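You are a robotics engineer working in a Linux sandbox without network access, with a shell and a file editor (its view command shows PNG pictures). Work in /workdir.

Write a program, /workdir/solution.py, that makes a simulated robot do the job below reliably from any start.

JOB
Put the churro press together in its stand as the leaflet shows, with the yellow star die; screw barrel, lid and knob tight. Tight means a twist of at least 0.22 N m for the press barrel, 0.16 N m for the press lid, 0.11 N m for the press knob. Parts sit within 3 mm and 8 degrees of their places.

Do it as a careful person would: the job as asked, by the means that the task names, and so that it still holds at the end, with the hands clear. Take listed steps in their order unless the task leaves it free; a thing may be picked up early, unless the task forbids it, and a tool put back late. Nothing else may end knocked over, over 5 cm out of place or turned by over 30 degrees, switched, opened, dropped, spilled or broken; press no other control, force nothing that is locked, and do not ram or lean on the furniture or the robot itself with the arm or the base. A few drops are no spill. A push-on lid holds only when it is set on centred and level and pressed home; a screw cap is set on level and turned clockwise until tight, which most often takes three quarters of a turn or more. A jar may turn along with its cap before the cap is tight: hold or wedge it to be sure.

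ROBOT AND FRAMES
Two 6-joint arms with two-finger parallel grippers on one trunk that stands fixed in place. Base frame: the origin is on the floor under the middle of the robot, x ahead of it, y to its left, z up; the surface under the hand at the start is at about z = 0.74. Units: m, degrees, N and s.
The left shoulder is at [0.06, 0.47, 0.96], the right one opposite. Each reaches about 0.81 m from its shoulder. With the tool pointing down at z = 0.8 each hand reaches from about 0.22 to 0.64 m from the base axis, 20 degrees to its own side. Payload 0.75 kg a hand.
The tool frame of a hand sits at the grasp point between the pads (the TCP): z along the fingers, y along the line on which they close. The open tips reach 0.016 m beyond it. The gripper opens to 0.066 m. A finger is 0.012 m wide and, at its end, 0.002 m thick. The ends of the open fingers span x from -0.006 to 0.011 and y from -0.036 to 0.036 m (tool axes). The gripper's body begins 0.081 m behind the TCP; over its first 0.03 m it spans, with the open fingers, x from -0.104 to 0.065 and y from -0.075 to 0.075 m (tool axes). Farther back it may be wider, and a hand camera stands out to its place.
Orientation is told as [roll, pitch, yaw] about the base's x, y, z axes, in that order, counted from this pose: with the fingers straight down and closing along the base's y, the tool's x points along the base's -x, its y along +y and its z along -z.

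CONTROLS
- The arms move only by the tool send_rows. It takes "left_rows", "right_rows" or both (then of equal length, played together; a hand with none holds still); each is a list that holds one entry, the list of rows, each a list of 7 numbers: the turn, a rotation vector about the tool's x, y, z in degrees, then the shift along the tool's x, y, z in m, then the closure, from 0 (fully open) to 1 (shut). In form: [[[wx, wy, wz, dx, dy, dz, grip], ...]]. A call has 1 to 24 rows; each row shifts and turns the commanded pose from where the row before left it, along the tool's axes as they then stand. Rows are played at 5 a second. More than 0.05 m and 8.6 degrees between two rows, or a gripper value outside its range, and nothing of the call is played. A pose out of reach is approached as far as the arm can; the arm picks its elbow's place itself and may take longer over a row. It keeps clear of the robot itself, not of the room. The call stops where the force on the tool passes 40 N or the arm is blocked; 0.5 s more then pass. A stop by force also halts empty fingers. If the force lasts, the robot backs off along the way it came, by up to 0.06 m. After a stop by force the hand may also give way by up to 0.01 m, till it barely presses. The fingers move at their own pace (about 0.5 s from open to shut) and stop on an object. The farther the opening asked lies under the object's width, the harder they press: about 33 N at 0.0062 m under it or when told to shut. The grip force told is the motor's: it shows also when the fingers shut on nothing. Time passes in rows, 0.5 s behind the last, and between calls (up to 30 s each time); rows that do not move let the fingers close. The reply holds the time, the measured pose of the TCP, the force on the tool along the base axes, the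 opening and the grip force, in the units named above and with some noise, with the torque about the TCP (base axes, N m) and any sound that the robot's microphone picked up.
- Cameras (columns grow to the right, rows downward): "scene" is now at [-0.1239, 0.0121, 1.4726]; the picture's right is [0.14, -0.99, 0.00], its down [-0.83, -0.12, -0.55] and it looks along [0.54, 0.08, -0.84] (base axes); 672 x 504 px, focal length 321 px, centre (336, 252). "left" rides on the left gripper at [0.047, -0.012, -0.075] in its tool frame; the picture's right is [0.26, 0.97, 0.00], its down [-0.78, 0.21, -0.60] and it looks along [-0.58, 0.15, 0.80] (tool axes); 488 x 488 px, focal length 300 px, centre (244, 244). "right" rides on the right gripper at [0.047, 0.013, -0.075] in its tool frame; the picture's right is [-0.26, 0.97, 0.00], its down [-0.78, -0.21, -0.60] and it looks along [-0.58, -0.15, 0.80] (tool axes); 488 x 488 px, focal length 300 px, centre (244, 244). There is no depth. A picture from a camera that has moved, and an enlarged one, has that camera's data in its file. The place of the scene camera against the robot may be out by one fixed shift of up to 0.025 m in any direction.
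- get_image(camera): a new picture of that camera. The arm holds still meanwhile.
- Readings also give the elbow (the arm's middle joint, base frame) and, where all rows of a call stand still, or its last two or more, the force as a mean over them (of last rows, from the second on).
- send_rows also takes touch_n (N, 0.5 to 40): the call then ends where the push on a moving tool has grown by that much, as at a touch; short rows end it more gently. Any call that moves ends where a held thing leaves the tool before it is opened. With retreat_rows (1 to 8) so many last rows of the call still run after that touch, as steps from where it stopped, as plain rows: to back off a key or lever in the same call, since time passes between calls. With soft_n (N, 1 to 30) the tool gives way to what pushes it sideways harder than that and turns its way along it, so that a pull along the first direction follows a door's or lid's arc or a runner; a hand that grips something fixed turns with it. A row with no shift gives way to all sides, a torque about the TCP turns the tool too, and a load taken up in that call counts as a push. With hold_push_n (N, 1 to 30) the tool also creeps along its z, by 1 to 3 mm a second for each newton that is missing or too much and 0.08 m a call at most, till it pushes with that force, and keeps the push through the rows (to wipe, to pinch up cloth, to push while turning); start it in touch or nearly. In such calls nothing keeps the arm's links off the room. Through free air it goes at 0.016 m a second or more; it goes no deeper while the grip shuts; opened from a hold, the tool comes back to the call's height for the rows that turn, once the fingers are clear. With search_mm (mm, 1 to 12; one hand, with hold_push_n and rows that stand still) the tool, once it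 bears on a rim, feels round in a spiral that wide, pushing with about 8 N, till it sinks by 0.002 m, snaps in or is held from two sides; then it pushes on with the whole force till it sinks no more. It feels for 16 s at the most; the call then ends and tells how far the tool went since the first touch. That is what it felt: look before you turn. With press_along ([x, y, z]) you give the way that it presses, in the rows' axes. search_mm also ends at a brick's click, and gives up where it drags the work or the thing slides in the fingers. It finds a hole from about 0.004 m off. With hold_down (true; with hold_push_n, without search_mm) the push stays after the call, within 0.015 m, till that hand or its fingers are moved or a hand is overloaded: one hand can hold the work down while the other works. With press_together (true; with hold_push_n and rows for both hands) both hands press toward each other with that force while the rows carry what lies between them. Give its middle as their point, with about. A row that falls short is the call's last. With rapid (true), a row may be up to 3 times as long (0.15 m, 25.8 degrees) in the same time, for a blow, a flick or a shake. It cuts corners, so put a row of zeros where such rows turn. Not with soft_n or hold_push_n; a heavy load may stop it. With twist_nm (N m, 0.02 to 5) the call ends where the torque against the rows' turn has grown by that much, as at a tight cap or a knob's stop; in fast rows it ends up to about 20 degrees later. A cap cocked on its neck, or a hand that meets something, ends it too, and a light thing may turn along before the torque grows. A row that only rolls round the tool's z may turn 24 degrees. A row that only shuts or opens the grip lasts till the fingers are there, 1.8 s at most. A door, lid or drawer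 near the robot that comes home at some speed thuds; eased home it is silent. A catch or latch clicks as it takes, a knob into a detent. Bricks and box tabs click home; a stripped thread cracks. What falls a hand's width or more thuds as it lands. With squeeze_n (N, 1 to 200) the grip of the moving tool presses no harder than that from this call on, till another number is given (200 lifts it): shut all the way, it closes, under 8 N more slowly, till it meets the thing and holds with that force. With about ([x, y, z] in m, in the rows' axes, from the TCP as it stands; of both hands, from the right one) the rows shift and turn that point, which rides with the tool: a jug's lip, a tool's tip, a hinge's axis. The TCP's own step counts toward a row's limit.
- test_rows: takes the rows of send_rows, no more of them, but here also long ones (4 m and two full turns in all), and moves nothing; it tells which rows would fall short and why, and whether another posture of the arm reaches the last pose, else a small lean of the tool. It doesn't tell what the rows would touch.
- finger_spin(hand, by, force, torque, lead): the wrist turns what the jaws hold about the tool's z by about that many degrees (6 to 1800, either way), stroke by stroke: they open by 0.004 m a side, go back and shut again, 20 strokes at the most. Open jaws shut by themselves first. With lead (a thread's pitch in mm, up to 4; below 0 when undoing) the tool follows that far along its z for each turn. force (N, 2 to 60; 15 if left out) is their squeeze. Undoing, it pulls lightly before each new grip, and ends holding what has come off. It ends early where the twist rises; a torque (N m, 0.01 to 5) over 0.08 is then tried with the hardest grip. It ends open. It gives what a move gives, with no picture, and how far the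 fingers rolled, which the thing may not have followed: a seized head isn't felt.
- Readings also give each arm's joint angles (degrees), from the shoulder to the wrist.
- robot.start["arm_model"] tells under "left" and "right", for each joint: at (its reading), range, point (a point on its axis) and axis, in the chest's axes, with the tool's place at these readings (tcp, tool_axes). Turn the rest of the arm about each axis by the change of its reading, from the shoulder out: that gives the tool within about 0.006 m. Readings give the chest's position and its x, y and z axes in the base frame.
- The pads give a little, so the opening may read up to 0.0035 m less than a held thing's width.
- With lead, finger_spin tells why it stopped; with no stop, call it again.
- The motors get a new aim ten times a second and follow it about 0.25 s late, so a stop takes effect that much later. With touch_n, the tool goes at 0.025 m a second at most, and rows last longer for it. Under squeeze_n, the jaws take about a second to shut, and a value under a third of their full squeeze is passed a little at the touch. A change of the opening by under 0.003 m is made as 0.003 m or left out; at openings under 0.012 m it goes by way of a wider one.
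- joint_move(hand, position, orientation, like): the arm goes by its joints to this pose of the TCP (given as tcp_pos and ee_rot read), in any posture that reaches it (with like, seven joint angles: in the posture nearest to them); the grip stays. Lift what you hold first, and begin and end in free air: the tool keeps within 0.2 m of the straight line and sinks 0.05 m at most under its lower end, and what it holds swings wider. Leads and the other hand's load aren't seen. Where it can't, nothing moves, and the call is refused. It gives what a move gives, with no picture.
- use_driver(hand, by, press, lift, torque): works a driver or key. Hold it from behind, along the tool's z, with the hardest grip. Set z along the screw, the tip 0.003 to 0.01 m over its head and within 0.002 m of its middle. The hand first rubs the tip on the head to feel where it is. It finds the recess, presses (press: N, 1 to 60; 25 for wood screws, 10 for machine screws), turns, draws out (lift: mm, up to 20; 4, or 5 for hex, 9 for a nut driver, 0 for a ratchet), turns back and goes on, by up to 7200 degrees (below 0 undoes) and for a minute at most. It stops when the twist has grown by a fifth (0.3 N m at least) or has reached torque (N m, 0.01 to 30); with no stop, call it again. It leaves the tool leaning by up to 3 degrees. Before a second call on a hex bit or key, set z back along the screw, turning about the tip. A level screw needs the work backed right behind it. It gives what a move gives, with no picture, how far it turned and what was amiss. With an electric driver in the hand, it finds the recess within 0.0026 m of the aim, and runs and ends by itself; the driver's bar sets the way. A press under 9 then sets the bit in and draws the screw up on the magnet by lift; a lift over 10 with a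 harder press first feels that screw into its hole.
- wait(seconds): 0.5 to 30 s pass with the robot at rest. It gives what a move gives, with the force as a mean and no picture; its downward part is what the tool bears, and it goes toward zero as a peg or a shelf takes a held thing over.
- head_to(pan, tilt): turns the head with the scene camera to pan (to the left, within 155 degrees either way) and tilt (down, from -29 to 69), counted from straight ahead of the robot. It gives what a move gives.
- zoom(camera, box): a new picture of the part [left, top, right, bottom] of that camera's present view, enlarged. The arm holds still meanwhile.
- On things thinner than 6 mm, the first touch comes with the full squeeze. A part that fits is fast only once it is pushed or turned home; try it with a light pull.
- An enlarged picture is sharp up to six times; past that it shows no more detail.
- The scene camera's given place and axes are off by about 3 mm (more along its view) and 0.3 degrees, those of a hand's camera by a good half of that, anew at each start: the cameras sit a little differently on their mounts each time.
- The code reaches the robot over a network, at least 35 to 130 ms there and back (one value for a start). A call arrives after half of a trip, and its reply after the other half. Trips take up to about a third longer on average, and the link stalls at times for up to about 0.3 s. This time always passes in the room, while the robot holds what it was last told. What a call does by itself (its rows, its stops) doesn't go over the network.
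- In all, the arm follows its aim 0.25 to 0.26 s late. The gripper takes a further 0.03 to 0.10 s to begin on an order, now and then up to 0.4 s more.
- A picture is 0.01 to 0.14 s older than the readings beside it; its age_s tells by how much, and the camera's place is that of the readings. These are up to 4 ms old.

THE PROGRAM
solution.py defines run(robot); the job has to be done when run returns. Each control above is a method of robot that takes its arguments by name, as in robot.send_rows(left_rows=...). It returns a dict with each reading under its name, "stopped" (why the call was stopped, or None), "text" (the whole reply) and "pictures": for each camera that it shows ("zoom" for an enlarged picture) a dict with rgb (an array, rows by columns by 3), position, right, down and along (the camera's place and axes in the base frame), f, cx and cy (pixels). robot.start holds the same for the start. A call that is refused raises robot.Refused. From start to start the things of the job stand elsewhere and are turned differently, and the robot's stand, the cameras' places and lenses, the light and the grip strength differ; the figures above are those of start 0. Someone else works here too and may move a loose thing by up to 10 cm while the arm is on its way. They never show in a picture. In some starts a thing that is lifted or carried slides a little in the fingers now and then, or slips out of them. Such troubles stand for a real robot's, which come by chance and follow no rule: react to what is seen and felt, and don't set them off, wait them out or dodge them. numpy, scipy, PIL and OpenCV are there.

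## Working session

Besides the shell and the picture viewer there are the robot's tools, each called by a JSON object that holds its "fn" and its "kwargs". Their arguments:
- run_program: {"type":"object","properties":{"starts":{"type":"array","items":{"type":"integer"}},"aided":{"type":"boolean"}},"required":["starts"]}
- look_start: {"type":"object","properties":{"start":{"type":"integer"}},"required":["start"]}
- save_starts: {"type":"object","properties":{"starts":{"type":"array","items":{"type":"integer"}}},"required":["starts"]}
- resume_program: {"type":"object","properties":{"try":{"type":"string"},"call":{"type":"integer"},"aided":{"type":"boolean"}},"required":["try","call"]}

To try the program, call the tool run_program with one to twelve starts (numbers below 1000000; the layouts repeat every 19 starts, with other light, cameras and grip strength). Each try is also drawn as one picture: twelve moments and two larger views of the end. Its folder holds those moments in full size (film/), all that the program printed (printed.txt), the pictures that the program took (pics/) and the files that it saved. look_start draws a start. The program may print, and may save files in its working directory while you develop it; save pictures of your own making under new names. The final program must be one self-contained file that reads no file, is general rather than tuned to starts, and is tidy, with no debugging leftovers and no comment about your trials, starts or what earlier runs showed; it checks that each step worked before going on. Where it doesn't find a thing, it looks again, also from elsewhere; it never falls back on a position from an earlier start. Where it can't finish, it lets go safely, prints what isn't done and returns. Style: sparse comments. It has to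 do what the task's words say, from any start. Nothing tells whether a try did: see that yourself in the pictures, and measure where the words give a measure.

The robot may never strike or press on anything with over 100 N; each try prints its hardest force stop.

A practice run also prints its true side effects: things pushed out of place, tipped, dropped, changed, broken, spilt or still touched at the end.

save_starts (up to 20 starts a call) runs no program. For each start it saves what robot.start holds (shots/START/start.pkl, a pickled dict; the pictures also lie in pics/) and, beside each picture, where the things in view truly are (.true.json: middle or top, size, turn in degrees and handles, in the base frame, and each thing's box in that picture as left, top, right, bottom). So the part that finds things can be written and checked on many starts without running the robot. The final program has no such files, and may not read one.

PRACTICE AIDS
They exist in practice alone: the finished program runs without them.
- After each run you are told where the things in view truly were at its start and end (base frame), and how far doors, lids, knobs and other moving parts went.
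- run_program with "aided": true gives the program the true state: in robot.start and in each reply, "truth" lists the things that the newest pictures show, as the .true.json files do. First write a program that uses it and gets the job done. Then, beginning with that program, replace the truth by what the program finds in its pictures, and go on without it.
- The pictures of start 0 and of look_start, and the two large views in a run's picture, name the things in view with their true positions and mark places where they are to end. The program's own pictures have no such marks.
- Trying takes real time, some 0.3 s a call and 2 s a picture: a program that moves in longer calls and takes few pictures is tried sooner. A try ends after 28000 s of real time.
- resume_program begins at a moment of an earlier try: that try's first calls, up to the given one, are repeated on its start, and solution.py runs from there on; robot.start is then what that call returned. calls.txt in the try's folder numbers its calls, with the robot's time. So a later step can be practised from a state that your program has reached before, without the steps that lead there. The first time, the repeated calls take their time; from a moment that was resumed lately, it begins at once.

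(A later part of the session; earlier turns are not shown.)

```bash
cd /workdir && cat src/f_arm.py
```

```text
# -------------------------------------------------------------------- arms

RUN_UP = 0.02
STIFFNESS = np.array([100, 265, 227, 78, 37, 10])


def friction(q):
    """How far each joint's aim may move either way before the joint follows."""
    return DEG * np.array([0.15, 0.45 + 1.1 * norm(frames(q)[4, :2, 3]), 0.35, 0.12, 0.15, 0.15])


def lead(q, slack):
    """How far the aims lie ahead of the joints, by sag and by where each stands in its friction band."""
    return slack * friction(q) - DEG * np.array([0, 2.6 * norm(frames(q)[4, :2, 3]) - 0.2, 0.35, 0, 0, 0])


def polyline(corners):
    steps = [np.linspace(a, b, 2 + int(abs(b - a)[:5].max() / (1.5 * DEG) + abs(b - a)[5] / (8 * DEG)))[1:]
             for a, b in zip(corners, corners[1:])]
    return np.vstack([corners[0], *steps])


class Arm:
    def __init__(self, robot, world, hand):
        self.robot, self.world, self.hand = robot, world, hand
        self.reply, self.aim, self.grip = robot.start, self.q, 0.0
        self.bias, self.lost = np.zeros(6), True
        self.home = joints(pose(DOWN, [0.24, 0.02 * SIDE[hand], 0.12]))
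        self.random = np.random.default_rng(0)

    @property
    def q(self):
        return self.world.q[self.hand]

    @property
    def tool(self):
        return self.world.tool(self.hand)

    @property
    def opening(self):
        return self.world.opening[self.hand]

    @property
    def gripping(self):
        return self.grip == 1 and self.opening > MM

    @property
    def twist(self):
        return float(np.dot(self.reply[self.hand + '_moment'], self.tool[:3, 2]))

    def call(self, control, **arguments):
        self.reply = getattr(self.robot, control)(**arguments)
        self.world.read(self.reply)
        return self.reply

    def play(self, aims, **options):
        """Sends aims for the joints as rows."""
        T, rows = frames(np.vstack([self.aim, aims]))[:, -1], []
        for A, B in zip(T, T[1:]):
            d = offset(A, B).round(9)
            pieces = math.ceil(max(norm(d[:3]) / 0.045, norm(d[3:]) / (8.4 * DEG if d[:5].any() else 22 * DEG), 1))
            for k in range(pieces):
                d = offset(blend(A, B, k / pieces), blend(A, B, (k + 1) / pieces)).round(9)
                rows.append(np.r_[np.degrees(d[3:]), d[:3], self.grip].tolist())
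        self.aim = aims[-1]
        for first in range(0, len(rows), 24):
            reply = self.call('send_rows', **{self.hand + '_rows': [rows[first:first + 24]]}, **options)
            if reply['stopped'] or 'out of reach' in reply['text']:
                note('STOP', self.hand, reply['stopped'], extra_text(reply))
                self.aim, self.lost = self.q, True
                self.regain_aim()
                raise Trouble(f'the {self.hand} arm was stopped')

    def regain_aim(self):
        """After a stop the robot's own aim is unknown; a move to a given pose sets it again."""
        aim = self.q + lead(self.q, 0)
        T = SHOULDER[self.hand] @ frames(aim)[-1]
        angles = Rotation.from_matrix(T[:3, :3] @ DOWN).as_euler('xyz', degrees=True)
        try:
            self.call('joint_move', hand=self.hand, position=T[:3, 3].tolist(), orientation=angles.tolist(),
                      like=self.reply[self.hand + '_joint angles'])
        except self.robot.Refused as refusal:
            note('regain refused', refusal)
            return
        note('regained', np.degrees(self.q - aim))
        self.aim, self.bias, self.lost = aim, np.zeros(6), False

    def rest(self, rows=1, **options):
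        self.play([self.aim] * rows, **options)

    def slack(self):
        """Where each joint's aim stands in its friction band, from -1 to 1."""
        return np.clip((self.aim - self.q - self.bias - lead(self.q, 0)) / friction(self.q), -1, 1)

    def relax(self):
        """Takes back whatever push the arm has built up."""
        self.play(np.linspace(self.aim, self.q + self.bias + lead(self.q, self.slack() / 4), 4)[1:])

    def open(self, opening=OPENING):
        self.grip = float(np.clip(1 - opening / OPENING, 0, 1))
        self.rest(2)

    def close(self, force):
        self.grip = 1.0
        self.rest(4, squeeze_n=force)

    def follow(self, path, pace=1.0, **options):
        T = frames(path)[:, -1]
        turn = np.arccos(np.clip(((T[1:, :3, :3] * T[:-1, :3, :3]).sum((1, 2)) - 1) / 2, -1, 1))
        cost = np.max([norm(np.diff(T[:, :3, 3], axis=0)) / 0.034, turn / (7 * DEG),
                       abs(np.diff(path, axis=0)).max(1) / (8 * DEG)], 0)
        clock = np.r_[0, np.cumsum(cost + 1e-9)] / pace
        ticks = np.arange(1, math.ceil(clock[-1]) + 3)
        speed = np.minimum(np.minimum(ticks, ticks[::-1]), 3)
        path = np.stack([np.interp(np.cumsum(speed) / speed.sum() * clock[-1], clock, j) for j in path.T], 1)
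        aims, slack = [], self.slack()
        for before, q in zip(np.vstack([self.q, path]), path):
            slack = np.clip(slack + np.clip(8 * (q - before) / friction(q), -0.9, 0.9), -1, 1)
            self.bias = self.bias * np.exp(-abs(q - before)[:5].max() / 0.5)
            aims.append(q + lead(q, slack) + self.bias)
        self.play(aims + aims[-1:], **options)
        note_lag(self, 'follow', slack)

    def clearance(self, q, skip=(), opening=None, load=None):
        """How near the arm, with what it holds or with load = (part, pose in hand), comes to anything."""
        world, other = self.world, OTHER[self.hand]
        balls, held = hand_balls(self.opening if opening is None else opening), world.held(self.hand)
        if load or held:
            held, inside = load or (held, world.local(held))
            skin = apply(inside, SHAPES[held].skin())
            balls = np.vstack([balls, np.c_[skin, np.zeros(len(skin))]]) if held not in skip else balls
        centres, radii = arm_balls(world.links(self.hand, q), balls)
        theirs, sizes = arm_balls(world.links(other), hand_balls(world.opening[other]))
        few = (sizes > 0) | (np.arange(len(sizes)) % 7 == 0)
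        apart = (cdist(centres.reshape(-1, 3), theirs[few]) - sizes[few]).min(1).reshape(centres.shape[:-1]) - radii
        return np.minimum(world.room(centres, radii, (*skip, held)), apart.min(-1))

    def route(self, goal, margin):
        """A path for the joints that keeps clear of everything."""
        def raised(q):
            T = self.world.tool(self.hand, q)
            lifted = [self.world.joints(self.hand, shifted(T, UP * z)) for z in (0.04, 0.09, 0.15, 0.22)]
            return [q, *np.clip(lifted, LOWEST, HIGHEST), np.r_[q[0], self.home[1:5], q[5]]]

        def length(corners):
            return norm(np.diff(corners, axis=0) * [1, 1, 0.8, 0.4, 0.4, 0.2]).sum()

        ends = np.array([self.q, goal])
        room, spots = self.clearance(ends), self.world.tool(self.hand, ends)[:, None, :3, 3]
        ways = [[self.q, a, b, goal] for a in raised(self.q) for b in raised(goal)]
        for way in ways * 6:
            middle = (way[1] + way[2]) / 2 + self.random.normal(0, [0.3, 0.3, 0.3, 0.4, 0.4, 0.8])
            ways.append([*way[:2], np.clip(middle, LOWEST, HIGHEST), *way[2:]])
        for way in sorted(ways, key=lambda way: length(way) + 0.3 * len(way)):
            path = polyline(way)
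            gone = norm(self.world.tool(self.hand, path)[:, :3, 3] - spots)
            if (self.clearance(path) > np.minimum((room[:, None] + 0.15 * gone).min(0) - 0.003, margin)).all():
                return path
        raise Trouble(f'the {self.hand} arm finds no clear way')

    def travel(self, goal, margin=0.02):
        if self.lost:
            self.regain_aim()
        self.follow(self.route(goal, margin), 0.8 if self.world.held(self.hand) else 1.0)
        note('  travel', self.hand, np.degrees(self.q).round(), 'miss', np.degrees(self.q - goal))

    def park(self):
        if abs(self.q - self.home).max() > 0.1:
            self.travel(self.home, 0.03)

    def line(self, goal):
        return self.world.joints(self.hand, np.array([blend(self.tool, goal, t) for t in np.linspace(0, 1, 20)]))

    def glide(self, goal, speed=0.05, **options):
        self.follow(self.line(goal), speed / 0.17, **options)

    def miss(self, goal, point):
        T = self.tool
        return np.r_[apply(goal, point) - apply(T, point), rotvec(goal[:3, :3] @ T[:3, :3].T)]

    def shift(self, shifts, **options):
        """Shifts the aim without turning it, which the arm follows most steadily."""
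        T = frames(self.aim)[-1]
        self.play(joints(np.array([shifted(T, d) for d in shifts])), **options)

    def line_up(self, goal, point, way=-UP, within=0.35 * MM):
        """Brings a point of the tool to its goal. Runs at it anew each time, so that friction acts alike."""
        F = self.world.links(self.hand)
        rates = np.linalg.inv(jacobian(F, F[-1, :3, 3]))[:3, :3]
        slack = np.r_[np.where(rates @ way < 0, -1, 1), self.slack()[3:]]
        aim = self.aim + (slack - self.slack()) * friction(self.q)
        lacking = np.maximum(2 * friction(self.q)[:3] + 0.4 * DEG - abs(rates @ way) * RUN_UP, 0)
        back, aside = -RUN_UP * way, -np.linalg.solve(rates, slack[:3] * lacking)
        run = [0.6 * back, back + aside / 2, back + aside, back + aside, *np.outer([1, 0.7, 0.45, 0.25, 0.1, 0], back)]
        for attempt in range(10):
            miss = self.miss(goal, point)
            note('    line up', show(miss))
            ahead, askew = miss[:3] @ way, 0 < attempt < 4 and norm(miss[3:]) > 0.7 * DEG
            off = max(norm(np.cross(miss[:3], way)), abs(ahead) / 2 - 0.3 * MM)
            if attempt and not askew and off < within * (1 + attempt / 10):
                break
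            if attempt > 2 and ahead > 0.004:
                raise Trouble(f'something is in the way of the {self.hand} hand')
            mend = miss[:3] * (0.55 if attempt > 1 and off < 1.5 * MM else 1) - ahead * way * (attempt == 0)
            turn, A = rot(miss[3:] * askew), frames(self.aim if attempt else aim)[-1]
            A = pose(turn @ A[:3, :3], apply(A, point) + mend) @ pose(p=-point)
            self.play(joints(np.array([shifted(A, d) for d in run])))
        self.bias = self.aim - self.q - lead(self.q, slack)
        note_lag(self, 'line', slack)

    def approach(self, goal, point, way=-UP, within=0.35 * MM):
        self.glide(shifted(goal, -way * 0.008), 0.04)
        self.line_up(goal, point, way, within)

    def lower(self, goal, point, way=-UP, step=1.5 * MM, push=4 * MM):
        """Goes on to goal in small steps, unless it comes to bear on something. Gives the way that is left."""
        pushed, left = 0.0, self.miss(goal, point)[:3] @ way
        while left > 0.4 * MM and pushed < push:
            before, meant = left, min(step, left)
            self.shift([way * meant])
            left = self.miss(goal, point)[:3] @ way
            pushed = max(0.0, pushed + meant - 1.2 * max(before - left, 0))
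            note('    lower', show(self.miss(goal, point)), 'pushed %.1f' % (pushed / MM), self.reply[self.hand + '_wrist_force'])
        return left

    def tow(self, goal, point):
        """Pulls something along the table until a point of the tool is at its goal."""
        way, lag = unit(self.miss(goal, point)[:3] * [1, 1, 0]), np.zeros(3)
        self.shift([UP * 0.005])
        while (left := self.miss(goal, point)[:3] * [1, 1, 0]) @ way > 0.003:
            if norm(lag) > 0.055:
                raise Trouble('the stand does not slide')
            step = unit(left) * min(0.015, norm(left))
            self.shift(np.outer([0.25, 0.5, 0.75, 1], step))
            lag += step - left + self.miss(goal, point)[:3] * [1, 1, 0]
            note('    tow', show(self.miss(goal, point)), lag / MM, self.reply[self.hand + '_wrist_force'], self.opening)
            if not self.gripping:
                raise Trouble('the fingers slid off the stand')

    def press(self, force):
        """Leans down harder by so many newtons."""
        F = frames(self.q)
        give = jacobian(F, F[-1, :3, 3])[2] * -force / STIFFNESS
        self.play(self.aim + np.outer([0.25, 0.5, 0.75, 1], give))

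    def roll(self, angle, step=12 * DEG, sink=0.0, **options):
        """Turns the wrist clockwise, seen from behind, while the aim sinks."""
        T, rows = frames(self.aim)[-1], math.ceil(abs(angle) / step)
        share = np.arange(1, rows + 1) / rows
        self.play([joints(shifted(T @ pose(rz(angle * t)), -UP * sink * t)) for t in share], **options)
```

```bash
cd /workdir && cat src/j_job.py
```

```text
# ----------------------------------------------------------------- the job

class Job:
    def __init__(self, robot):
        self.robot, self.world = robot, World()
        self.world.read(robot.start)
        self.arms = [Arm(robot, self.world, hand) for hand in SIDE]
        self.eyes = Eyes(robot, self.world)
        self.turned = {}

    # ---- finding and fetching

    def park(self, but=None):
        for arm in self.arms:
            if arm is not but:
                arm.park()

    def prepare(self):
        self.park()
        if self.eyes.ground is None:
            self.eyes.survey()
        for name in ('stand', *TALL):
            self.locate(name)
        for arm in self.arms:
            self.eyes.calibrate(arm)
            arm.park()
            note('CAL', np.degrees(self.world.zeros(arm.hand)))

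    def locate(self, name):
        """Makes sure of where a thing is."""
        world, eyes = self.world, self.eyes
        if name in world.holder:
            if eyes.check(name, 'scene') is not False:
                return
            world.forget(name)
        self.park()
        eyes.survey()
        if name not in world.holder:
            eyes.hunt(self.arms, name)

    def hover(self, arm, name, G, back):
        """Waits over a part and looks at it; tells whether it still is where it was."""
        world, before = self.world, self.world.pose(name)
        self.park(but=arm)
        arm.open()
        arm.travel(world.joints(arm.hand, backed(before @ G, back)))
        if not (self.eyes.check(name, arm.hand, 0.015) or world.holder[name] and self.eyes.check(name, 'scene')):
            world.forget(name)
            raise Trouble(f'the {name} is not where it was')
        moved = offset(before, world.pose(name))
        return norm(moved[:3]) < 0.008 and norm(moved[3:]) < 12 * DEG

    def seize(self, arm, name, grip, goal):
        arm.open(grip.width + GAPE)
        overlap = np.clip(SHAPES[name].height - apply(grip.T, UP * FINGERTIP)[2], 0, 0.012)
        arm.glide(backed(goal, overlap + 0.004))
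        arm.line_up(goal, PAD, goal[:3, 2], 0.8 * MM)
        arm.close(grip.force)
        note('CLOSED', name, '%.1f' % (arm.opening / MM), arm.reply[arm.hand + '_grip_force'], show(arm.miss(goal, PAD)))
        if not 0.65 * grip.width - MM < arm.opening < grip.width + 0.003:
            raise Trouble(f'the fingers missed the {name}')

    def take_hold(self, arm, name, grip, goal):
        T = self.world.pose(name)
        self.seize(arm, name, grip, goal)
        centring = arm.miss(goal, PAD)[:3] @ arm.tool[:3, 1] * arm.tool[:3, 1]
        give = ([2.5, 1.5, 0.7], [2, 2, 1]) if name == 'seal' else ([0.8, 0.6, 0.6], 0.8)
        self.world.put(name, shifted(T, -centring), *give, arm.hand)

    def still_held(self, arm, name):
        if not arm.gripping or not (self.eyes.check(name, arm.hand) or self.eyes.check(name, 'scene', 0.012)):
            raise Trouble(f'the {name} has slipped')
        note('  in hand', name, '%.1f' % (arm.opening / MM), where(pose(DOWN) @ self.world.local(name)), truth(name))

    def pick(self, arm, name, grip):
        world = self.world
        for _ in range(3):
            cost, G = take(arm, name, grip, world.pose(name))
            if not np.isfinite(cost):
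                raise Trouble(f'the {name} is out of reach')
            if self.hover(arm, name, G, grip.back):
                break
        note('PICK', name, where(world.pose(name)), truth(name))
        self.take_hold(arm, name, grip, world.pose(name) @ G)
        arm.glide(shifted(arm.tool, UP * 0.04))
        self.still_held(arm, name)

    def let_go(self, arm, back):
        arm.relax()
        arm.open(arm.opening + GAPE)
        arm.glide(backed(arm.tool, back))

    def set_down(self, arm, name, spots):
        world = self.world
        grip = Grip(inv(world.local(name)), 0, arm.opening, 0, GRIPS[name][-1].back)
        ways = [(*take(arm, name, grip, spot), spot) for spot in spots]
        cost, G, spot = min(ways, key=lambda way: way[0], default=[np.inf] * 3)
        if not np.isfinite(cost):
            raise Trouble(f'there is no room to set the {name} down')
        spot = spot @ G @ world.local(name)
        arm.travel(world.joints(arm.hand, shifted(spot, UP * 0.035) @ inv(world.local(name))))
        self.eyes.check(name, 'scene')
        self.still_held(arm, name)
        goal, foot = spot @ inv(world.local(name)), world.local(name)[:3, 3]
        arm.approach(shifted(goal, UP * 0.004), foot, within=2 * MM)
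        arm.lower(shifted(goal, -UP * 0.004), foot, push=2.5 * MM)
        world.put(name, pose(spot[:3, :3], [*world.pose(name)[:2, 3], spot[2, 3]]), [2, 2, 0.5], [0.5, 0.5, 3])
        self.let_go(arm, grip.back)
        note('SET DOWN', name, where(world.pose(name)), truth(name))

    def fetch(self, name):
        """Gets a part into the hand that can fit it."""
        world = self.world
        for _ in range(3):
            for other in dict.fromkeys((*TALL, name)):
                if not world.holder.get(other):
                    self.locate(other)
            arm, grip, spot = plan(self.arms, name, world.pose(name), free_spots(world, self.eyes.ground, name))
            self.pick(arm, name, grip)
            if spot is None:
                return arm, grip
            self.set_down(arm, name, [spot])
        raise Trouble(f'the {name} does not come within reach')

    def bring_stand(self):
        """Slides the stand by its collar to where the hands can work."""
        world = self.world
        self.locate('stand')
        move = work_spot(world, self.eyes.ground)
        if not move.any():
            return
        arm, grip, G = towing(self.arms, move)
        if not self.hover(arm, 'stand', G, grip.back):
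            raise Trouble('the stand is not where it was')
        goal = world.pose('stand') @ G
        self.seize(arm, 'stand', grip, goal)
        try:
            arm.tow(shifted(goal, move), PAD)
        finally:
            world.lay('stand', arm.tool @ inv(G))
        self.let_go(arm, grip.back)
        arm.park()
        self.eyes.survey()
        note('TOWED', where(world.pose('stand')), truth('stand'))
        raise_again = norm(work_spot(world, self.eyes.ground))
        note('  further move', raise_again)

    # ---- fitting

    def insert(self, arm, name, grip):
        """Lowers a held part onto its seat, or onto the start of its thread."""
        world, eyes, seat = self.world, self.eyes, SEATS[name]
        eyes.check(seat.onto, 'scene')
        for attempt in range(6):
            cost, turn = fit_in(arm, name, world.local(name), grip.width)
            if not np.isfinite(cost):
                raise Trouble(f'the {name} sits badly in the hand')
            T = world.pose('stand') @ turn @ inv(world.local(name))
            arm.travel(world.joints(arm.hand, lookout(arm.hand, name, T)))
            if not any([eyes.check('stand', camera) for camera in ('scene', arm.hand)]):
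                raise Trouble('the stand is not where it was')
            for camera in ('scene', arm.hand) if seat.onto != 'stand' else ():
                eyes.check(seat.onto, camera)
            eyes.check(name, 'scene')
            self.still_held(arm, name)

            inside, onto = world.local(name), world.pose(seat.onto)
            mouth = apply(onto, UP * (TABLE + seat.entry - onto[2, 3]))[:2]
            mouth += 0.25 * MM * attempt * (attempt > 1) * np.array([np.cos(2.4 * attempt), np.sin(2.4 * attempt)])
            base = pose((world.pose('stand') @ turn)[:3, :3], [*mouth, TABLE]) @ inv(inside)
            left = self.sink(arm, name, base, inside[:3, 3])
            note('SUNK', name, 'left %.1f' % (left / MM), where(inv(world.pose('stand')) @ world.pose(name)))
            if left < 2.5 * MM:
                return
            arm.glide(shifted(base, UP * (seat.over + 0.015)), 0.03)
        raise Trouble(f'the {name} does not go into its place')

    def sink(self, arm, name, base, foot):
        """Gives how far above its mark the part has come to rest."""
        seat = SEATS[name]
        arm.glide(shifted(base, UP * (seat.over + 0.016)))
        arm.approach(shifted(base, UP * (seat.entry + 0.003)), foot)
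        if seat.entry - seat.release > 0.02:
            if arm.lower(shifted(base, UP * (seat.entry - 0.008)), foot) > 0.002:
                return seat.entry - seat.release
            arm.glide(shifted(base, UP * (seat.release + 0.007)), 0.025)
        beyond = 0.0 if seat.release - seat.rest > 0.01 else 0.003
        return arm.lower(shifted(base, UP * (seat.release - beyond)), foot) - beyond

    def leave(self, arm, name, back):
        """Lets go of a part that should now stand on the press's axis."""
        world, height = self.world, SEATS[name].rest
        if name in THREADS:
            height += max(self.thread_left(name), 0) * THREADS[name].pitch / (2 * np.pi)
        T = levelled(inv(world.pose('stand')) @ world.pose(name))
        T[:3, 3] = [*T[:2, 3] * (0.6 if name in ('bar', 'knob') else 0), height]
        world.put(name, world.pose('stand') @ T, [0.5, 0.5, 1.5] if height < 0.2 else 1.2, [0.8, 0.8, 3], 'stand')
        self.let_go(arm, back)

    def height_error(self, arm, name):
        """How far a part of the press is seen to stand above its place."""
        if not any([self.eyes.check(name, camera) for camera in (arm.hand, 'scene')]):
            arm.park()
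            if not self.eyes.check(name, 'scene', 0.015):
                self.world.forget(name)
                raise Trouble(f'the {name} is not in the press')
        T = self.world.local(name)
        note('SITS', name, where(T), truth(name))
        return T[2, 3] - SEATS[name].rest

    # ---- screwing

    def thread_left(self, name):
        """The angle that a thread should still have to go."""
        return (SEATS[name].release - SEATS[name].rest) / THREADS[name].pitch * 2 * np.pi - self.turned[name]

    def regrip(self, arm, name):
        """Grips a part of the press from straight above, with the wrist wound back."""
        world, grip = self.world, next(grip for grip in GRIPS[name] if not grip.tilt)
        G = turns(name) @ grip.T
        q = world.joints(arm.hand, backed(levelled(world.pose(name)) @ G, 0.02))
        best = abs(q[:, 5] - LOWEST[5] - 11 * DEG).argmin()
        if abs(q[best] - arm.q)[:5].max() < 0.2:
            arm.roll(q[best, 5] - arm.q[5], 20 * DEG)
            self.eyes.check(name, arm.hand)
        else:
            self.hover(arm, name, G[best], SEATS[name].over - SEATS[name].rest + 0.02)
        note('REGRIP', name, where(world.local(name)), truth(name))
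        self.take_hold(arm, name, grip, levelled(world.pose(name)) @ G[best])

    def stroke(self, arm, name, idle):
        """Screws as far as the wrist goes; tells whether the thread is tight. Notes its free twist in idle."""
        (pitch, twist, push), firm = THREADS[name], 0
        if push:
            arm.press(push + 7 * (self.thread_left(name) < 0))
        while firm < 3 and arm.q[5] < HIGHEST[5] - 6 * DEG:
            load = -arm.twist - np.median(idle)
            step = np.clip(self.thread_left(name) - 50 * DEG, 5 * DEG, 80 * DEG)
            step = min(step if load < 0.13 else (4 if push else 0.5 if firm else 1.5) * DEG,
                       HIGHEST[5] - 4 * DEG - arm.q[5])
            arm.roll(step, 8 * DEG, pitch * step / (2 * np.pi), twist_nm=0.6)
            self.turned[name] += step
            if self.thread_left(name) > 0:
                idle.append(-arm.twist)
            firm = firm + 1 if -arm.twist - np.median(idle) > twist else 0
            note('  screw', name, '%.0f twist %.2f lag %.2f' % (self.turned[name] / DEG, arm.twist, (arm.aim - arm.q)[5] / DEG), where(inv(self.world.pose('stand')) @ self.world.pose(name)), arm.reply[arm.hand + '_wrist_force'])
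        return firm == 3

    def tighten(self, arm, name):
        idle, tight = [0.06], False
        while not tight:
            if self.thread_left(name) < -4 * np.pi:
                self.turned[name] -= 4 * np.pi
                raise Trouble(f'the {name} does not get tight')
            if self.world.held(arm.hand) != name:
                self.regrip(arm, name)
            tight = self.stroke(arm, name, idle)
            self.leave(arm, name, 0.04 if tight else 0.018)
        note('TIGHT', name, 'idle %.2f' % np.median(idle))

    # ---- the steps

    def nearest_arm(self):
        return self.arms[stretch(self.world.pose('stand')[:3, 3]).argmin()]

    def mount(self, name):
        world, arm = self.world, self.nearest_arm()
        self.locate('stand')
        if world.holder.get(name) != 'stand':
            self.turned.pop(name, None)
            arm, grip = self.fetch(name)
            self.insert(arm, name, grip)
            if name in THREADS:
                self.turned[name] = 0.0
            else:
                self.leave(arm, name, grip.back)
        if name in THREADS:
            self.tighten(arm, name)
        arm.open()
        if abs(self.height_error(arm, name)) > 2.5 * MM or lean(world.local(name)) > 6 * DEG:
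            raise Trouble(f'the {name} does not sit right')

    def recover(self):
        """Empties the hands safely and takes them out of the way."""
        world = self.world
        for arm in self.arms:
            name = world.held(arm.hand)
            if name in self.turned:
                self.leave(arm, name, 0.02)
            elif name and arm.gripping:
                over = SEATS[name].over + TABLE + 0.015 - world.pose(name)[2, 3]
                if norm((world.pose(name) - world.pose('stand'))[:2, 3]) < 0.02 and over > 0:
                    arm.glide(shifted(arm.tool, UP * over), 0.03)
                self.set_down(arm, name, free_spots(world, self.eyes.ground, name))
            elif arm.grip:
                if name:
                    world.forget(name)
                self.let_go(arm, 0.03)
                arm.open()
        self.park()

    def persist(self, step, *arguments):
        """Does a step; after a mishap tidies up, looks again and tries anew."""
        for attempt in range(6):
            try:
                if attempt:
                    self.recover()
                    self.eyes.survey()
                return step(*arguments)
            except (Trouble, self.robot.Refused) as trouble:
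                note_trouble(trouble)
                if attempt == 5:
                    raise Trouble(trouble) from None
                print(f'Trying again: {trouble}.')


def run(robot):
    job = Job(robot)
    to_do = list(SEATS)
    try:
        job.persist(job.prepare)
        job.persist(job.bring_stand)
        while to_do:
            job.persist(job.mount, to_do[0])
            to_do.pop(0)
    except Trouble as trouble:
        print(f'Stopped: {trouble}. Not fitted: {", ".join(to_do)}.')
    job.recover()
```

```bash
cd /workdir && cat src/d_vision.py src/dd_find.py src/e_world.py
```

```text
# ---------------------------------------------------------------- pictures

FRAME = {'scene': np.array([672, 504]), 'left': np.array([488, 488]), 'right': np.array([488, 488])}
FINGER_FACES = np.unique(ConvexHull(FINGER).equations.round(6), axis=0)
Fit = namedtuple('Fit', 'T info score share')

# Ranges of hue, saturation and brightness, the last against the bright parts of the picture.
COLOURS = {'red': ((-15, 20), (0.35, 1), (0.08, 9)), 'yellow': ((36, 60), (0.62, 1), (0.25, 9)),
           'green': ((90, 150), (0.34, 1), (0.1, 9)), 'blue': ((195, 250), (0.2, 1), (0.05, 9)),
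           'white': ((-60, 300), (0, 0.36), (0.6, 9)), 'dark': ((-60, 300), (0, 0.45), (0, 0.52)),
           'steel': ((-60, 60), (0, 0.48), (0, 9)), 'wood': ((26, 46), (0.4, 0.74), (0.3, 9)),
           'pale green': ((55, 140), (0.1, 0.38), (0.35, 9))}


def fingers_hide(P, eye, opening):
    """Which points the fingers hide from eye, all in the tool's frame."""
    hidden = np.zeros(len(P), bool)
    for side in (1, -1):
        A, B = (X * [1, side, 1] - [0, opening / 2, 0] for X in (P, eye))
        rate = (B - A) @ FINGER_FACES[:, :3].T + 1e-12
        t = (1.5 * MM - FINGER_FACES[:, 3] - A @ FINGER_FACES[:, :3].T) / rate
        hidden |= np.where(rate < 0, t, 0).max(1).clip(0) < np.where(rate > 0, t, 1).min(1).clip(None, 1)
    return hidden


def balls_hide(P, eye, centres, radii):
    rays, C = unit(P - eye), centres - eye
    along = np.clip(rays @ C.T, 0, norm(P - eye)[:, None])
    return (C * C).sum(1) + along * (along - 2 * rays @ C.T) < radii ** 2


def direction_bins(normals):
    return np.round(heading(normals.T) / np.pi * 12).astype(int) % 12


class Picture:
    """A picture with its edges. Poses and points are in the camera's frame."""

    def __init__(self, data):
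        self.rgb = np.asarray(data['rgb'], np.uint8)
        self.f, self.centre = data['f'], np.array([data['cx'], data['cy']]) - 0.5
        self.size, self.masks = np.array(self.rgb.shape[1::-1]), {}
        r, g, b = cv2.split(cv2.GaussianBlur(np.sqrt(self.rgb.astype(np.float32) / 255 + 0.02), (0, 0), 0.9))
        tones = cv2.merge([(r + g + b) / 3, r - g, 0.4 * (r + g) - 0.8 * b])
        self.gx, self.gy = cv2.Sobel(tones, -1, 1, 0) / 8, cv2.Sobel(tones, -1, 0, 1) / 8

    def pixels(self, P):
        return self.centre + self.f * P[..., :2] / np.maximum(P[..., 2:], 1e-3)

    def inside(self, uv, border=3):
        return ((uv > border) & (uv < self.size - 1 - border)).all(-1)

    def index(self, P):
        uv = np.clip(self.pixels(P) + 0.5, 0, self.size - 1).astype(int)
        return uv[..., 1], uv[..., 0]

    @cached_property
    def hsv(self):
        h, s, v = cv2.split(cv2.cvtColor(cv2.blur(self.rgb, (3, 3)).astype(np.float32) / 255, cv2.COLOR_RGB2HSV))
        return cv2.merge([((h + 60) % 360 - 60) * (s > 0.14), s, v / max(np.percentile(v[::4, ::4], 85), 0.55)])

    def coloured(self, colour, P):
        if colour not in self.masks:
            self.masks[colour] = cv2.inRange(self.hsv, *zip(*COLOURS[colour])) > 0
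        return self.masks[colour][self.index(P)]

    @cached_property
    def edge_maps(self):
        """Blurred edge strength in twelve directions."""
        xx, xy, yy = ((a * b).sum(-1) for a, b in ((self.gx, self.gx), (self.gx, self.gy), (self.gy, self.gy)))
        maps = []
        for k in range(12):
            c, s = math.cos(k * math.pi / 12), math.sin(k * math.pi / 12)
            across = np.maximum(xx * c * c + 2 * xy * c * s + yy * s * s, 0)
            e = np.maximum(np.sqrt(across) - 1.5 * np.sqrt(np.maximum(xx + yy - across, 0)) - 0.002, 0)
            maps.append(cv2.GaussianBlur(cv2.dilate(e / (e + 0.012), np.ones((5, 5))), (0, 0), 2.5))
        return np.array(maps)

    def outline(self, shape, T, hidden):
        """Visible edge points, their pixels and normals, and their share of the whole outline."""
        P, along = shape.outline(inv(T)[:3, 3])
        Q = apply(T, P)
        uv = self.pixels(Q)
        normals = unit(self.pixels(Q + 1e-4 * along @ T[:3, :3].T) - uv)[:, ::-1] * [1, -1]
        ok = self.inside(uv) & ~hidden(Q)
        return P[ok], uv[ok], normals[ok], ok.sum() / max(len(ok), 1)

    def slide(self, shape, T, hidden, reach):
        """Moves a pose across the picture, by reach pixels at most, to where its outline fits best."""
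        P, uv, normals, _ = self.outline(shape, T, hidden)
        if len(P) < 12:
            return T
        maps = np.pad(self.edge_maps, ((0, 0), (reach, reach), (reach, reach)))
        bins = direction_bins(normals)
        votes = sum(maps[k, v:v + 2 * reach + 1, u:u + 2 * reach + 1] for (u, v), k in zip(uv.round().astype(int), bins))
        v, u = np.unravel_index(votes.argmax(), votes.shape)
        return shifted(T, np.array([u - reach, v - reach, 0]) * apply(T, P)[:, 2].mean() / self.f)

    def nearest_edges(self, uv, normals, reach):
        """How far along its normal each point finds an edge, and how surely."""
        s = np.arange(-reach - 0.5, reach + 0.6, 0.5)
        line = (uv[:, None] + normals[:, None] * s[None, :, None]).astype(np.float32)
        gx, gy = (cv2.remap(g, line, None, cv2.INTER_CUBIC) for g in (self.gx, self.gy))
        nx, ny = normals[:, None, :1], normals[:, None, 1:]
        E = np.maximum(norm(gx * nx + gy * ny) - norm(gx * ny - gy * nx), 0)
        mid = E[:, 1:-1]
        peaks = ((mid >= E[:, :-2]) & (mid > E[:, 2:])) * mid / (mid + 0.03) * np.exp(-(s[1:-1] / reach) ** 2)
        j = peaks.argmax(1) + 1
        a, b, c = (E[np.arange(len(j)), j + k] for k in (-1, 0, 1))
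        away = s[j] + 0.25 * np.clip((a - c) / np.minimum(a - 2 * b + c, -1e-9), -1, 1)
        return away, (peaks.max(1) > 0) * b * b / (b * b + 0.007 ** 2)

    def fit(self, shape, T, hidden, doubt, reaches=(12, 8, 6, 4, 3, 2, 2)):
        """Pulls a pose, of covariance doubt, onto the edges near its outline."""
        first, stiffness = T, np.linalg.inv(doubt)
        for reach in reaches:
            P, uv, normals, share = self.outline(shape, T, hidden)
            if len(P) < 16:
                return Fit(T, np.zeros((6, 6)), 0.0, 0.0)
            away, sure = self.nearest_edges(uv, normals, reach)
            Q = apply(T, P)
            g = np.c_[normals, -(normals * Q[:, :2]).sum(1) / Q[:, 2]] * (self.f / Q[:, 2:]) @ T[:3, :3]
            J = np.c_[g, np.cross(P, g)]
            noise = np.hypot(0.35, 0.08 * MM * self.f / Q[:, 2].mean())
            pull, d = stiffness @ offset(T, first), np.zeros(6)
            for _ in range(4):
                w = sure / (1 + ((away - J @ d) / (0.3 * reach + 0.1)) ** 2) ** 2 * min(1, 30 / len(P)) / noise ** 2
                info = (J.T * w) @ J
                d = np.linalg.solve(info + stiffness, (J.T * w) @ away + pull)
            T = nudged(T, d)
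        return Fit(T, info, float((sure * (abs(away - J @ d) < 2.5 * noise + 0.2)).mean()), share)


# ----------------------------------------------------------------- finding

Look = namedtuple('Look', 'colour points tilts score')
CELL = 0.0035
GRID = np.stack(np.meshgrid(np.arange(0.16, 0.95, CELL), np.arange(-0.75, 0.9, CELL), [TABLE], indexing='ij'), -1)[:, :, 0]


def circle(radius, z):
    return MM * np.c_[unit(polygon(8, 1))[[0, 4, 2, 6, 1, 5, 3, 7]] * radius, np.ones(8) * z]


# Each thing's colour, points that show it, the tilts at which it may rest, and the least score of a true fit.
LOOKS = {
    'stand': Look('dark', circle(64, 24), (0,), 0.6),
    'tray': Look('pale green', circle((115, 85), 6), (0,), 0.5),
    'second tray': Look('pale green', circle((115, 85), 6), (0,), 0.5),
    'piston': Look('white', circle(12, 14), (0, 94), 0.55),
    'barrel': Look('steel', circle(8, np.linspace(45, 105, 8)), (0, 90, 180), 0.55),
    'ring': Look('red', circle(23, 18), (0, 180, 90, 20), 0.6),
    'lid': Look('red', circle(19, 9), (0, 20, 180, 155), 0.55),
    'die': Look('yellow', circle(15, 16), (0, 42, 20, 180), 0.6),
    'seal': Look('blue', circle(18.9, 2), (0, 20), 0.55),
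    'bar': Look('wood', circle((55, 4), 12), (0, 90), 0.6),
    'green die': Look('green', circle(15, 16), (0,), 0.65),
    'white die': Look('white', circle(15, 16), (0,), 0.7),
    'knob': Look('dark', circle(10, 21), (0, 70, 180), 0.55),
    'piston holder': Look('wood', circle(20, 8), (0,), 0.65),
    'die holder': Look('wood', circle(13.5, 10), (0,), 0.75),
}


def disc(radius):
    return cv2.getStructuringElement(cv2.MORPH_ELLIPSE, (2 * round(radius / CELL) + 1,) * 2)


def blobs(mask):
    """The convex outlines of a map's patches, largest first, as rows and columns."""
    outlines = cv2.findContours(mask.astype(np.uint8), cv2.RETR_EXTERNAL, cv2.CHAIN_APPROX_SIMPLE)[0]
    outlines = sorted(outlines, key=cv2.contourArea, reverse=True)
    return [cv2.approxPolyDP(cv2.convexHull(outline, clockwise=True), 1, True)[:, 0, ::-1] for outline in outlines]


def covered(world, camera, skip, height=0.0):
    """A map of what the robot and the known things hide from a camera."""
    coarse = GRID[1::3, 1::3] + UP * height
    mask = world.screen(camera, skip)(apply(inv(world.pose(camera)), coarse.reshape(-1, 3)))
    return cv2.resize(mask.reshape(coarse.shape[:2]).astype(np.float32), GRID.shape[1::-1]) > 0.5


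def distances(world, names, height):
    """A map of how far it is, up to 20 cm, to the nearest of some things."""
    least = np.full(GRID.shape[:2], 0.2)
    for name in names:
        T, shape = world.pose(name), SHAPES[name]
        near = norm(GRID - apply(T, shape.middle)) < shape.size + 0.2
        least[near] = np.minimum(least[near], shape.distance(apply(inv(T), GRID[near] + UP * height)))
    return least


class Ground:
    """Maps of the table from a picture of the scene: how far inside it and how far from anything a point is."""

    def __init__(self, picture, world):
        P = apply(inv(world.pose('scene')), GRID)
        seen, hsv = picture.inside(picture.pixels(P)), picture.hsv[picture.index(P)]
        sample = hsv[seen & picture.coloured('wood', P) & (abs(GRID[..., 1]) < 0.45)]
        if len(sample) < 1000:
            raise Trouble('the table is not in view')
        wood = seen & (abs(hsv - np.median(sample, 0)) < [3.5, 0.08, 0.4]).all(-1)
        top = (wood | (distances(world, set(TRAYS) & set(world.holder), 0.002) < 0.004)).astype(np.uint8)
        whole = cv2.morphologyEx(cv2.morphologyEx(top, cv2.MORPH_OPEN, disc(0.01)), cv2.MORPH_CLOSE, disc(0.02))
        table = cv2.fillConvexPoly(0 * top, blobs(whole)[0][:, ::-1].copy(), 1)
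        self.inset = ndimage.distance_transform_edt(table) * CELL
        known = covered(world, 'scene', TRAYS)
        smooth = picture.edge_maps.max(0)[picture.index(P)] < 0.45
        self.room = ndimage.distance_transform_edt(table & top & smooth & ~known) * CELL
        bulky = cv2.morphologyEx(table & ~top & ~known, cv2.MORPH_OPEN, disc(0.04))
        self.open = (ndimage.distance_transform_edt(1 - table) * CELL < 0.06) & (GRID[..., 0] < 0.75)
        self.bulks = []
        for corners in blobs(bulky) if set(HEAVY) <= set(world.holder) else []:
            section = GRID[tuple(corners.T)]
            middle = section.mean(0)
            self.bulks.append((Shape().solid((section - middle)[:, :2] / MM, 0, 260), pose(p=middle)))
            self.open &= outside(section[:, :2], GRID.reshape(-1, 3)).reshape(seen.shape) > 0.01


def likely_poses(picture, C, name, tilt, spots, blind):
    """Poses in the room at which a thing's colour and edges show best to a camera at C."""
    shape, look, M, found = SHAPES[name], LOOKS[name], inv(C), []
    tilted = pose(rx(tilt)) @ pose(rz(30 * DEG * (name == 'ring')), -shape.middle)
    skin = apply(tilted, shape.skin())
    size = norm(skin[:, :2]).max()
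    for yaw in np.arange(0, DEG * (360 if tilt else SYMMETRY.get(name, 1)), min(1.5 * CELL / size, 20 * DEG)):
        rest = pose(rz(yaw), UP * (0.007 * (name not in HEAVY) - skin[:, 2].min())) @ tilted
        left, misses = spots, -4 * blind
        for point in apply(rest, look.points):
            misses = misses + ~picture.coloured(look.colour, apply(M, left + point))
            left, misses = left[misses < 3], misses[misses < 3]
        cells = left[:, :2] // (0.03 + 2 * size) @ [1, 100]
        for cell in np.unique(cells):
            here = left[cells == cell]
            P, _, normals, _ = picture.outline(shape, M @ shifted(rest, here.mean(0)), lambda Q: Q[:, 2] < 0.02)
            if len(P) > 20:
                few = np.linspace(0, len(P) - 1, 40).astype(int)
                rows, columns = picture.index((here @ M[:3, :3].T)[:, None] + apply(M @ rest, P[few]))
                votes = picture.edge_maps[direction_bins(normals[few]), rows, columns].mean(1)
                found.append((votes.max(), shifted(rest, here[votes.argmax()])))
    best = []
    for _, T in sorted(found, key=lambda entry: -entry[0]):
        if len(best) < 8 and all(norm(apply(T, look.points) - apply(B, look.points)).max() > 0.012 for B in best):
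            best.append(T)
    return best


def shows_colour(picture, name, T, hidden):
    P = apply(T, LOOKS[name].points)
    P = P[picture.inside(picture.pixels(P)) & ~hidden(P)]
    return picture.coloured(LOOKS[name].colour, P).sum() >= len(P) / 2


def search(picture, world, camera, name, area):
    """The best fit of a thing anywhere in an area of the table, or None."""
    C, hidden, shape = world.pose(camera), world.screen(camera, [name]), SHAPES[name]
    area = area & picture.inside(picture.pixels(apply(inv(C), GRID))) & ~covered(world, camera, HEAVY, 0.035)
    area &= distances(world, [other for other in world.holder if (other in TRAYS) == (name in TRAYS)], 0.012) > 0.01
    blind = covered(world, camera, HEAVY)[area] * (name not in HEAVY)
    doubt = ([4, 4, 1 if name in TRAYS else 15], [0.3, 0.3, 3]) if name in HEAVY else (5, 3)
    fits = [(LOOKS[name].score, None)]

    def attempt(T):
        fit = picture.fit(shape, inv(C) @ T, hidden, covariance(*doubt, T[:3, :3]), (7, 5, 4, 3, 2, 2))
        worth = fit.score * fit.share ** 0.25 - (lean(T) > 0.2) * (0.02 if shape.size > 0.05 else 0.12)
        note_candidate(name, lean(T), C, fit, worth)
        if worth > fits[-1][0] and shows_colour(picture, name, fit.T, hidden):
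            fits.append((worth, fit))

    for tilt in np.radians(LOOKS[name].tilts):
        for T in likely_poses(picture, C, name, tilt, GRID[area], blind) if fits[-1][0] < 0.76 else []:
            attempt(T)
    if name == 'barrel' and len(fits) > 1:
        T = C @ fits[-1][1].T
        for end_for_end in (pose(), pose(rx(np.pi), 2 * shape.middle)):
            for step in circle(3, 0):
                attempt(shifted(T @ end_for_end, step))
    return fits[-1][1]


# ------------------------------------------------------------- world model

def covariance(mm, degrees, R=np.eye(3)):
    """Of a pose with axes R, from its doubt along and about its parent's axes."""
    sd = np.r_[np.ones(3) * mm * MM, np.ones(3) * degrees * DEG]
    A = np.kron(np.eye(2), R)
    return A.T @ np.diag(sd ** 2) @ A


TRUNK = Shape().solid(rectangle(600, 1400), 0, 105), pose(p=[-0.13, 0, TABLE])


class Sight:
    """A part's pose as one camera saw it, linearised about the present estimate."""

    def __init__(self, eye, thing, fit):
        self.eye, self.thing, self.T, self.at = eye, thing, fit.T, None
        ray = np.r_[0.002 * inv(fit.T)[:3, 3], 0, 0, 0]
        floor = (covariance(0.15, 0.15) + np.outer(ray, ray)) / max(fit.share, 0.2)
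        self.info = np.linalg.inv(np.linalg.inv(fit.info + 1e-2 * np.eye(6)) + floor)

    def error(self, world):
        if self.at is None or abs(world.x[self.index] - self.at).max() > 0.002:
            T, self.J, self.index = world.predict(self.eye, self.thing)
            self.miss, self.at = offset(self.T, T), world.x[self.index]
        return self.miss + self.J @ (world.x[self.index] - self.at)


class World:
    """Where the parts are, and how arms and cameras differ from their readings, fitted to all sightings."""

    def __init__(self):
        self.x, self.cov, self.prior = np.zeros(0), np.zeros((0, 0)), np.zeros((0, 0))
        self.slot, self.guess, self.sights = {}, [], []
        self.holder, self.keep_out = {}, []
        self.q, self.opening = {}, {}
        for hand in SIDE:
            self.unknown((hand, 'joints'), None, np.diag(np.radians([1.2, 0.8, 0.8, 3, 2, 3]) ** 2))
            self.unknown((hand, 'base'), SHOULDER[hand], covariance([3, 3, 2], [0.35, 0.35, 0.01]))
            self.unknown(hand, MOUNT[hand], covariance(1.8, 0.2))

    def read(self, reply):
        for hand in SIDE:
            R = Rotation.from_euler('xyz', reply[hand + '_ee_rot'], degrees=True).as_matrix() @ DOWN
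            self.q[hand] = joints(inv(SHOULDER[hand]) @ pose(R, reply[hand + '_tcp_pos']))
            self.opening[hand] = reply[hand + '_gripper_width']

    def unknown(self, key, T, cov):
        self.slot[key] = len(self.guess)
        self.guess.append(T)
        self.x = np.r_[self.x, np.zeros(6)]
        self.cov, self.prior = block_diag(self.cov, cov), block_diag(self.prior, np.linalg.inv(cov))

    def put(self, name, T, mm, degrees, holder=None):
        """From now on the part is about at T and goes along with its holder, a hand or the stand."""
        self.holder[name] = holder
        T = inv(self.frame(holder)) @ T
        self.unknown(name, T, covariance(mm, degrees, T[:3, :3]))

    def lay(self, name, T):
        """The thing rests by itself, about at T."""
        if name in HEAVY:
            self.put(name, pose(levelled(T)[:3, :3], [*T[:2, 3], TABLE]), [30, 30, 0.1], [0.05, 0.05, 10])
        elif lean(T) < 4 * DEG:
            self.put(name, levelled(T), [30, 30, 6], [1, 1, 10])
        else:
            self.put(name, T, [30, 30, 6], 8)

    def forget(self, name):
        self.put(name, self.pose(name), 50, 30)
        del self.holder[name]

    def value(self, slot):
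        return nudged(self.guess[slot], self.x[6 * slot:6 * slot + 6])

    def local(self, key):
        return self.value(self.slot[key])

    def zeros(self, hand):
        return self.x.reshape(-1, 6)[self.slot[hand, 'joints']]

    def links(self, hand, q=None):
        return self.local((hand, 'base')) @ frames((self.q[hand] if q is None else q) + self.zeros(hand))

    def tool(self, hand, q=None):
        return self.links(hand, q)[..., -1, :, :]

    def joints(self, hand, T):
        return joints(inv(self.local((hand, 'base'))) @ T) - self.zeros(hand)

    def frame(self, holder):
        return self.tool(holder) if holder in SIDE else self.local(holder) if holder else pose()

    def carrier(self, key):
        holder = key if key in SIDE else self.holder.get(key)
        return self.slot[key], holder, self.q[holder] if holder in SIDE else self.slot.get(holder)

    def pose(self, key):
        """Of a part or a camera, in the room."""
        return self.frame(self.carrier(key)[1]) @ self.local(key)

    def loose(self):
        return [name for name, holder in self.holder.items() if holder is None]

    def held(self, hand):
        return next((name for name, holder in self.holder.items() if holder == hand), None)

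    def chain(self, slot, holder, state):
        T, motions = self.value(slot), {}
        if holder in SIDE:
            F = self.links(holder, state)
            T = F[-1] @ T
            motions = {self.slot[holder, 'base']: adjoint(self.local((holder, 'base'))),
                       self.slot[holder, 'joints']: jacobian(F, np.zeros(3))}
        elif holder:
            T, motions = self.value(state) @ T, {state: adjoint(self.value(state))}
        return T, {**motions, slot: adjoint(T)}

    def predict(self, eye, thing):
        """A thing's pose in a camera's frame, and its derivative by the unknowns at index."""
        (C, ours), (T, its) = self.chain(*eye), self.chain(*thing)
        slots = sorted({*ours, *its})
        J = adjoint(inv(T)) @ np.hstack([its.get(k, 0) - ours.get(k, 0) for k in slots])
        return inv(C) @ T, J, (6 * np.array(slots)[:, None] + np.arange(6)).ravel()

    def expect(self, camera, name, q=None):
        eye = self.carrier(camera) if q is None else (self.slot[camera], camera, q)
        T, J, index = self.predict(eye, self.carrier(name))
        return T, J @ self.cov[np.ix_(index, index)] @ J.T

    def sight(self, camera, name, fit):
        rough = fit._replace(info=fit.info / 500)
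        return Sight(self.carrier(camera), self.carrier(name), rough if name in ROUGH else fit)

    def surprise(self, camera, name, fit):
        sight = self.sight(camera, name, fit)
        miss = sight.error(self)
        return miss @ np.linalg.solve(self.expect(camera, name)[1] + np.linalg.inv(sight.info), miss)

    def learn(self, camera, name, fit):
        self.sights.append(self.sight(camera, name, fit))
        for round_ in range(3):
            H, g = self.prior.copy(), self.prior @ self.x
            for sight in self.sights:
                miss = sight.error(self)
                new = round_ == 0 and sight is self.sights[-1]
                A = sight.J.T @ sight.info / (1 if new else 1 + miss @ sight.info @ miss / 15)
                H[np.ix_(sight.index, sight.index)] += A @ sight.J
                g[sight.index] += A @ miss
            self.x = self.x - np.linalg.solve(H, g)
        self.cov = np.linalg.inv(H)

    def bodies(self, skip=()):
        return [TRUNK] + [(SHAPES[name], self.pose(name)) for name in self.holder if name not in skip]

    def room(self, centres, radii, skip=()):
        """The least distance, up to 5 cm, from each set of balls to the things in the room."""
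        P = centres.reshape(-1, 3)
        r = np.broadcast_to(radii, centres.shape[:-1]).ravel()
        least = np.minimum(P[:, 2] - r - TABLE, 0.05)
        for shape, T in self.bodies(skip) + self.keep_out:
            middle, size = apply(T, shape.middle), shape.size + 0.05
            near = np.flatnonzero(abs(P[:, 1] - middle[1]) < size + r)
            near = near[norm(P[near] - middle) < size + r[near]]
            least[near] = np.minimum(least[near], shape.distance(apply(inv(T), P[near])) - r[near])
        return least.reshape(centres.shape[:-1]).min(-1)

    def screen(self, camera, skip):
        """A function that tells which points, in the camera's frame, something else hides."""
        C = self.pose(camera)
        bodies = [(shape, inv(T) @ C) for shape, T in self.bodies(skip)]
        middles = np.array([apply(inv(M), shape.middle) for shape, M in bodies])
        sizes = np.array([shape.size for shape, _ in bodies])
        hands = [(inv(self.tool(hand)) @ C, self.opening[hand]) for hand in SIDE]
        arms = [arm_balls(self.links(hand), hand_balls(0)) for hand in SIDE if hand != camera]

        def hidden(Q):
            near = balls_hide(Q, np.zeros(3), middles, sizes).any(0)
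            masks = [shape.hides(apply(M, Q), M[:3, 3], 0.2 * MM) for (shape, M), ok in zip(bodies, near) if ok]
            masks += [fingers_hide(apply(M, Q), M[:3, 3], opening) for M, opening in hands]
            masks += [balls_hide(apply(C, Q), C[:3, 3], centres[r > 0], r[r > 0]).any(1) for centres, r in arms]
            return np.any(masks, 0)
        return hidden
```

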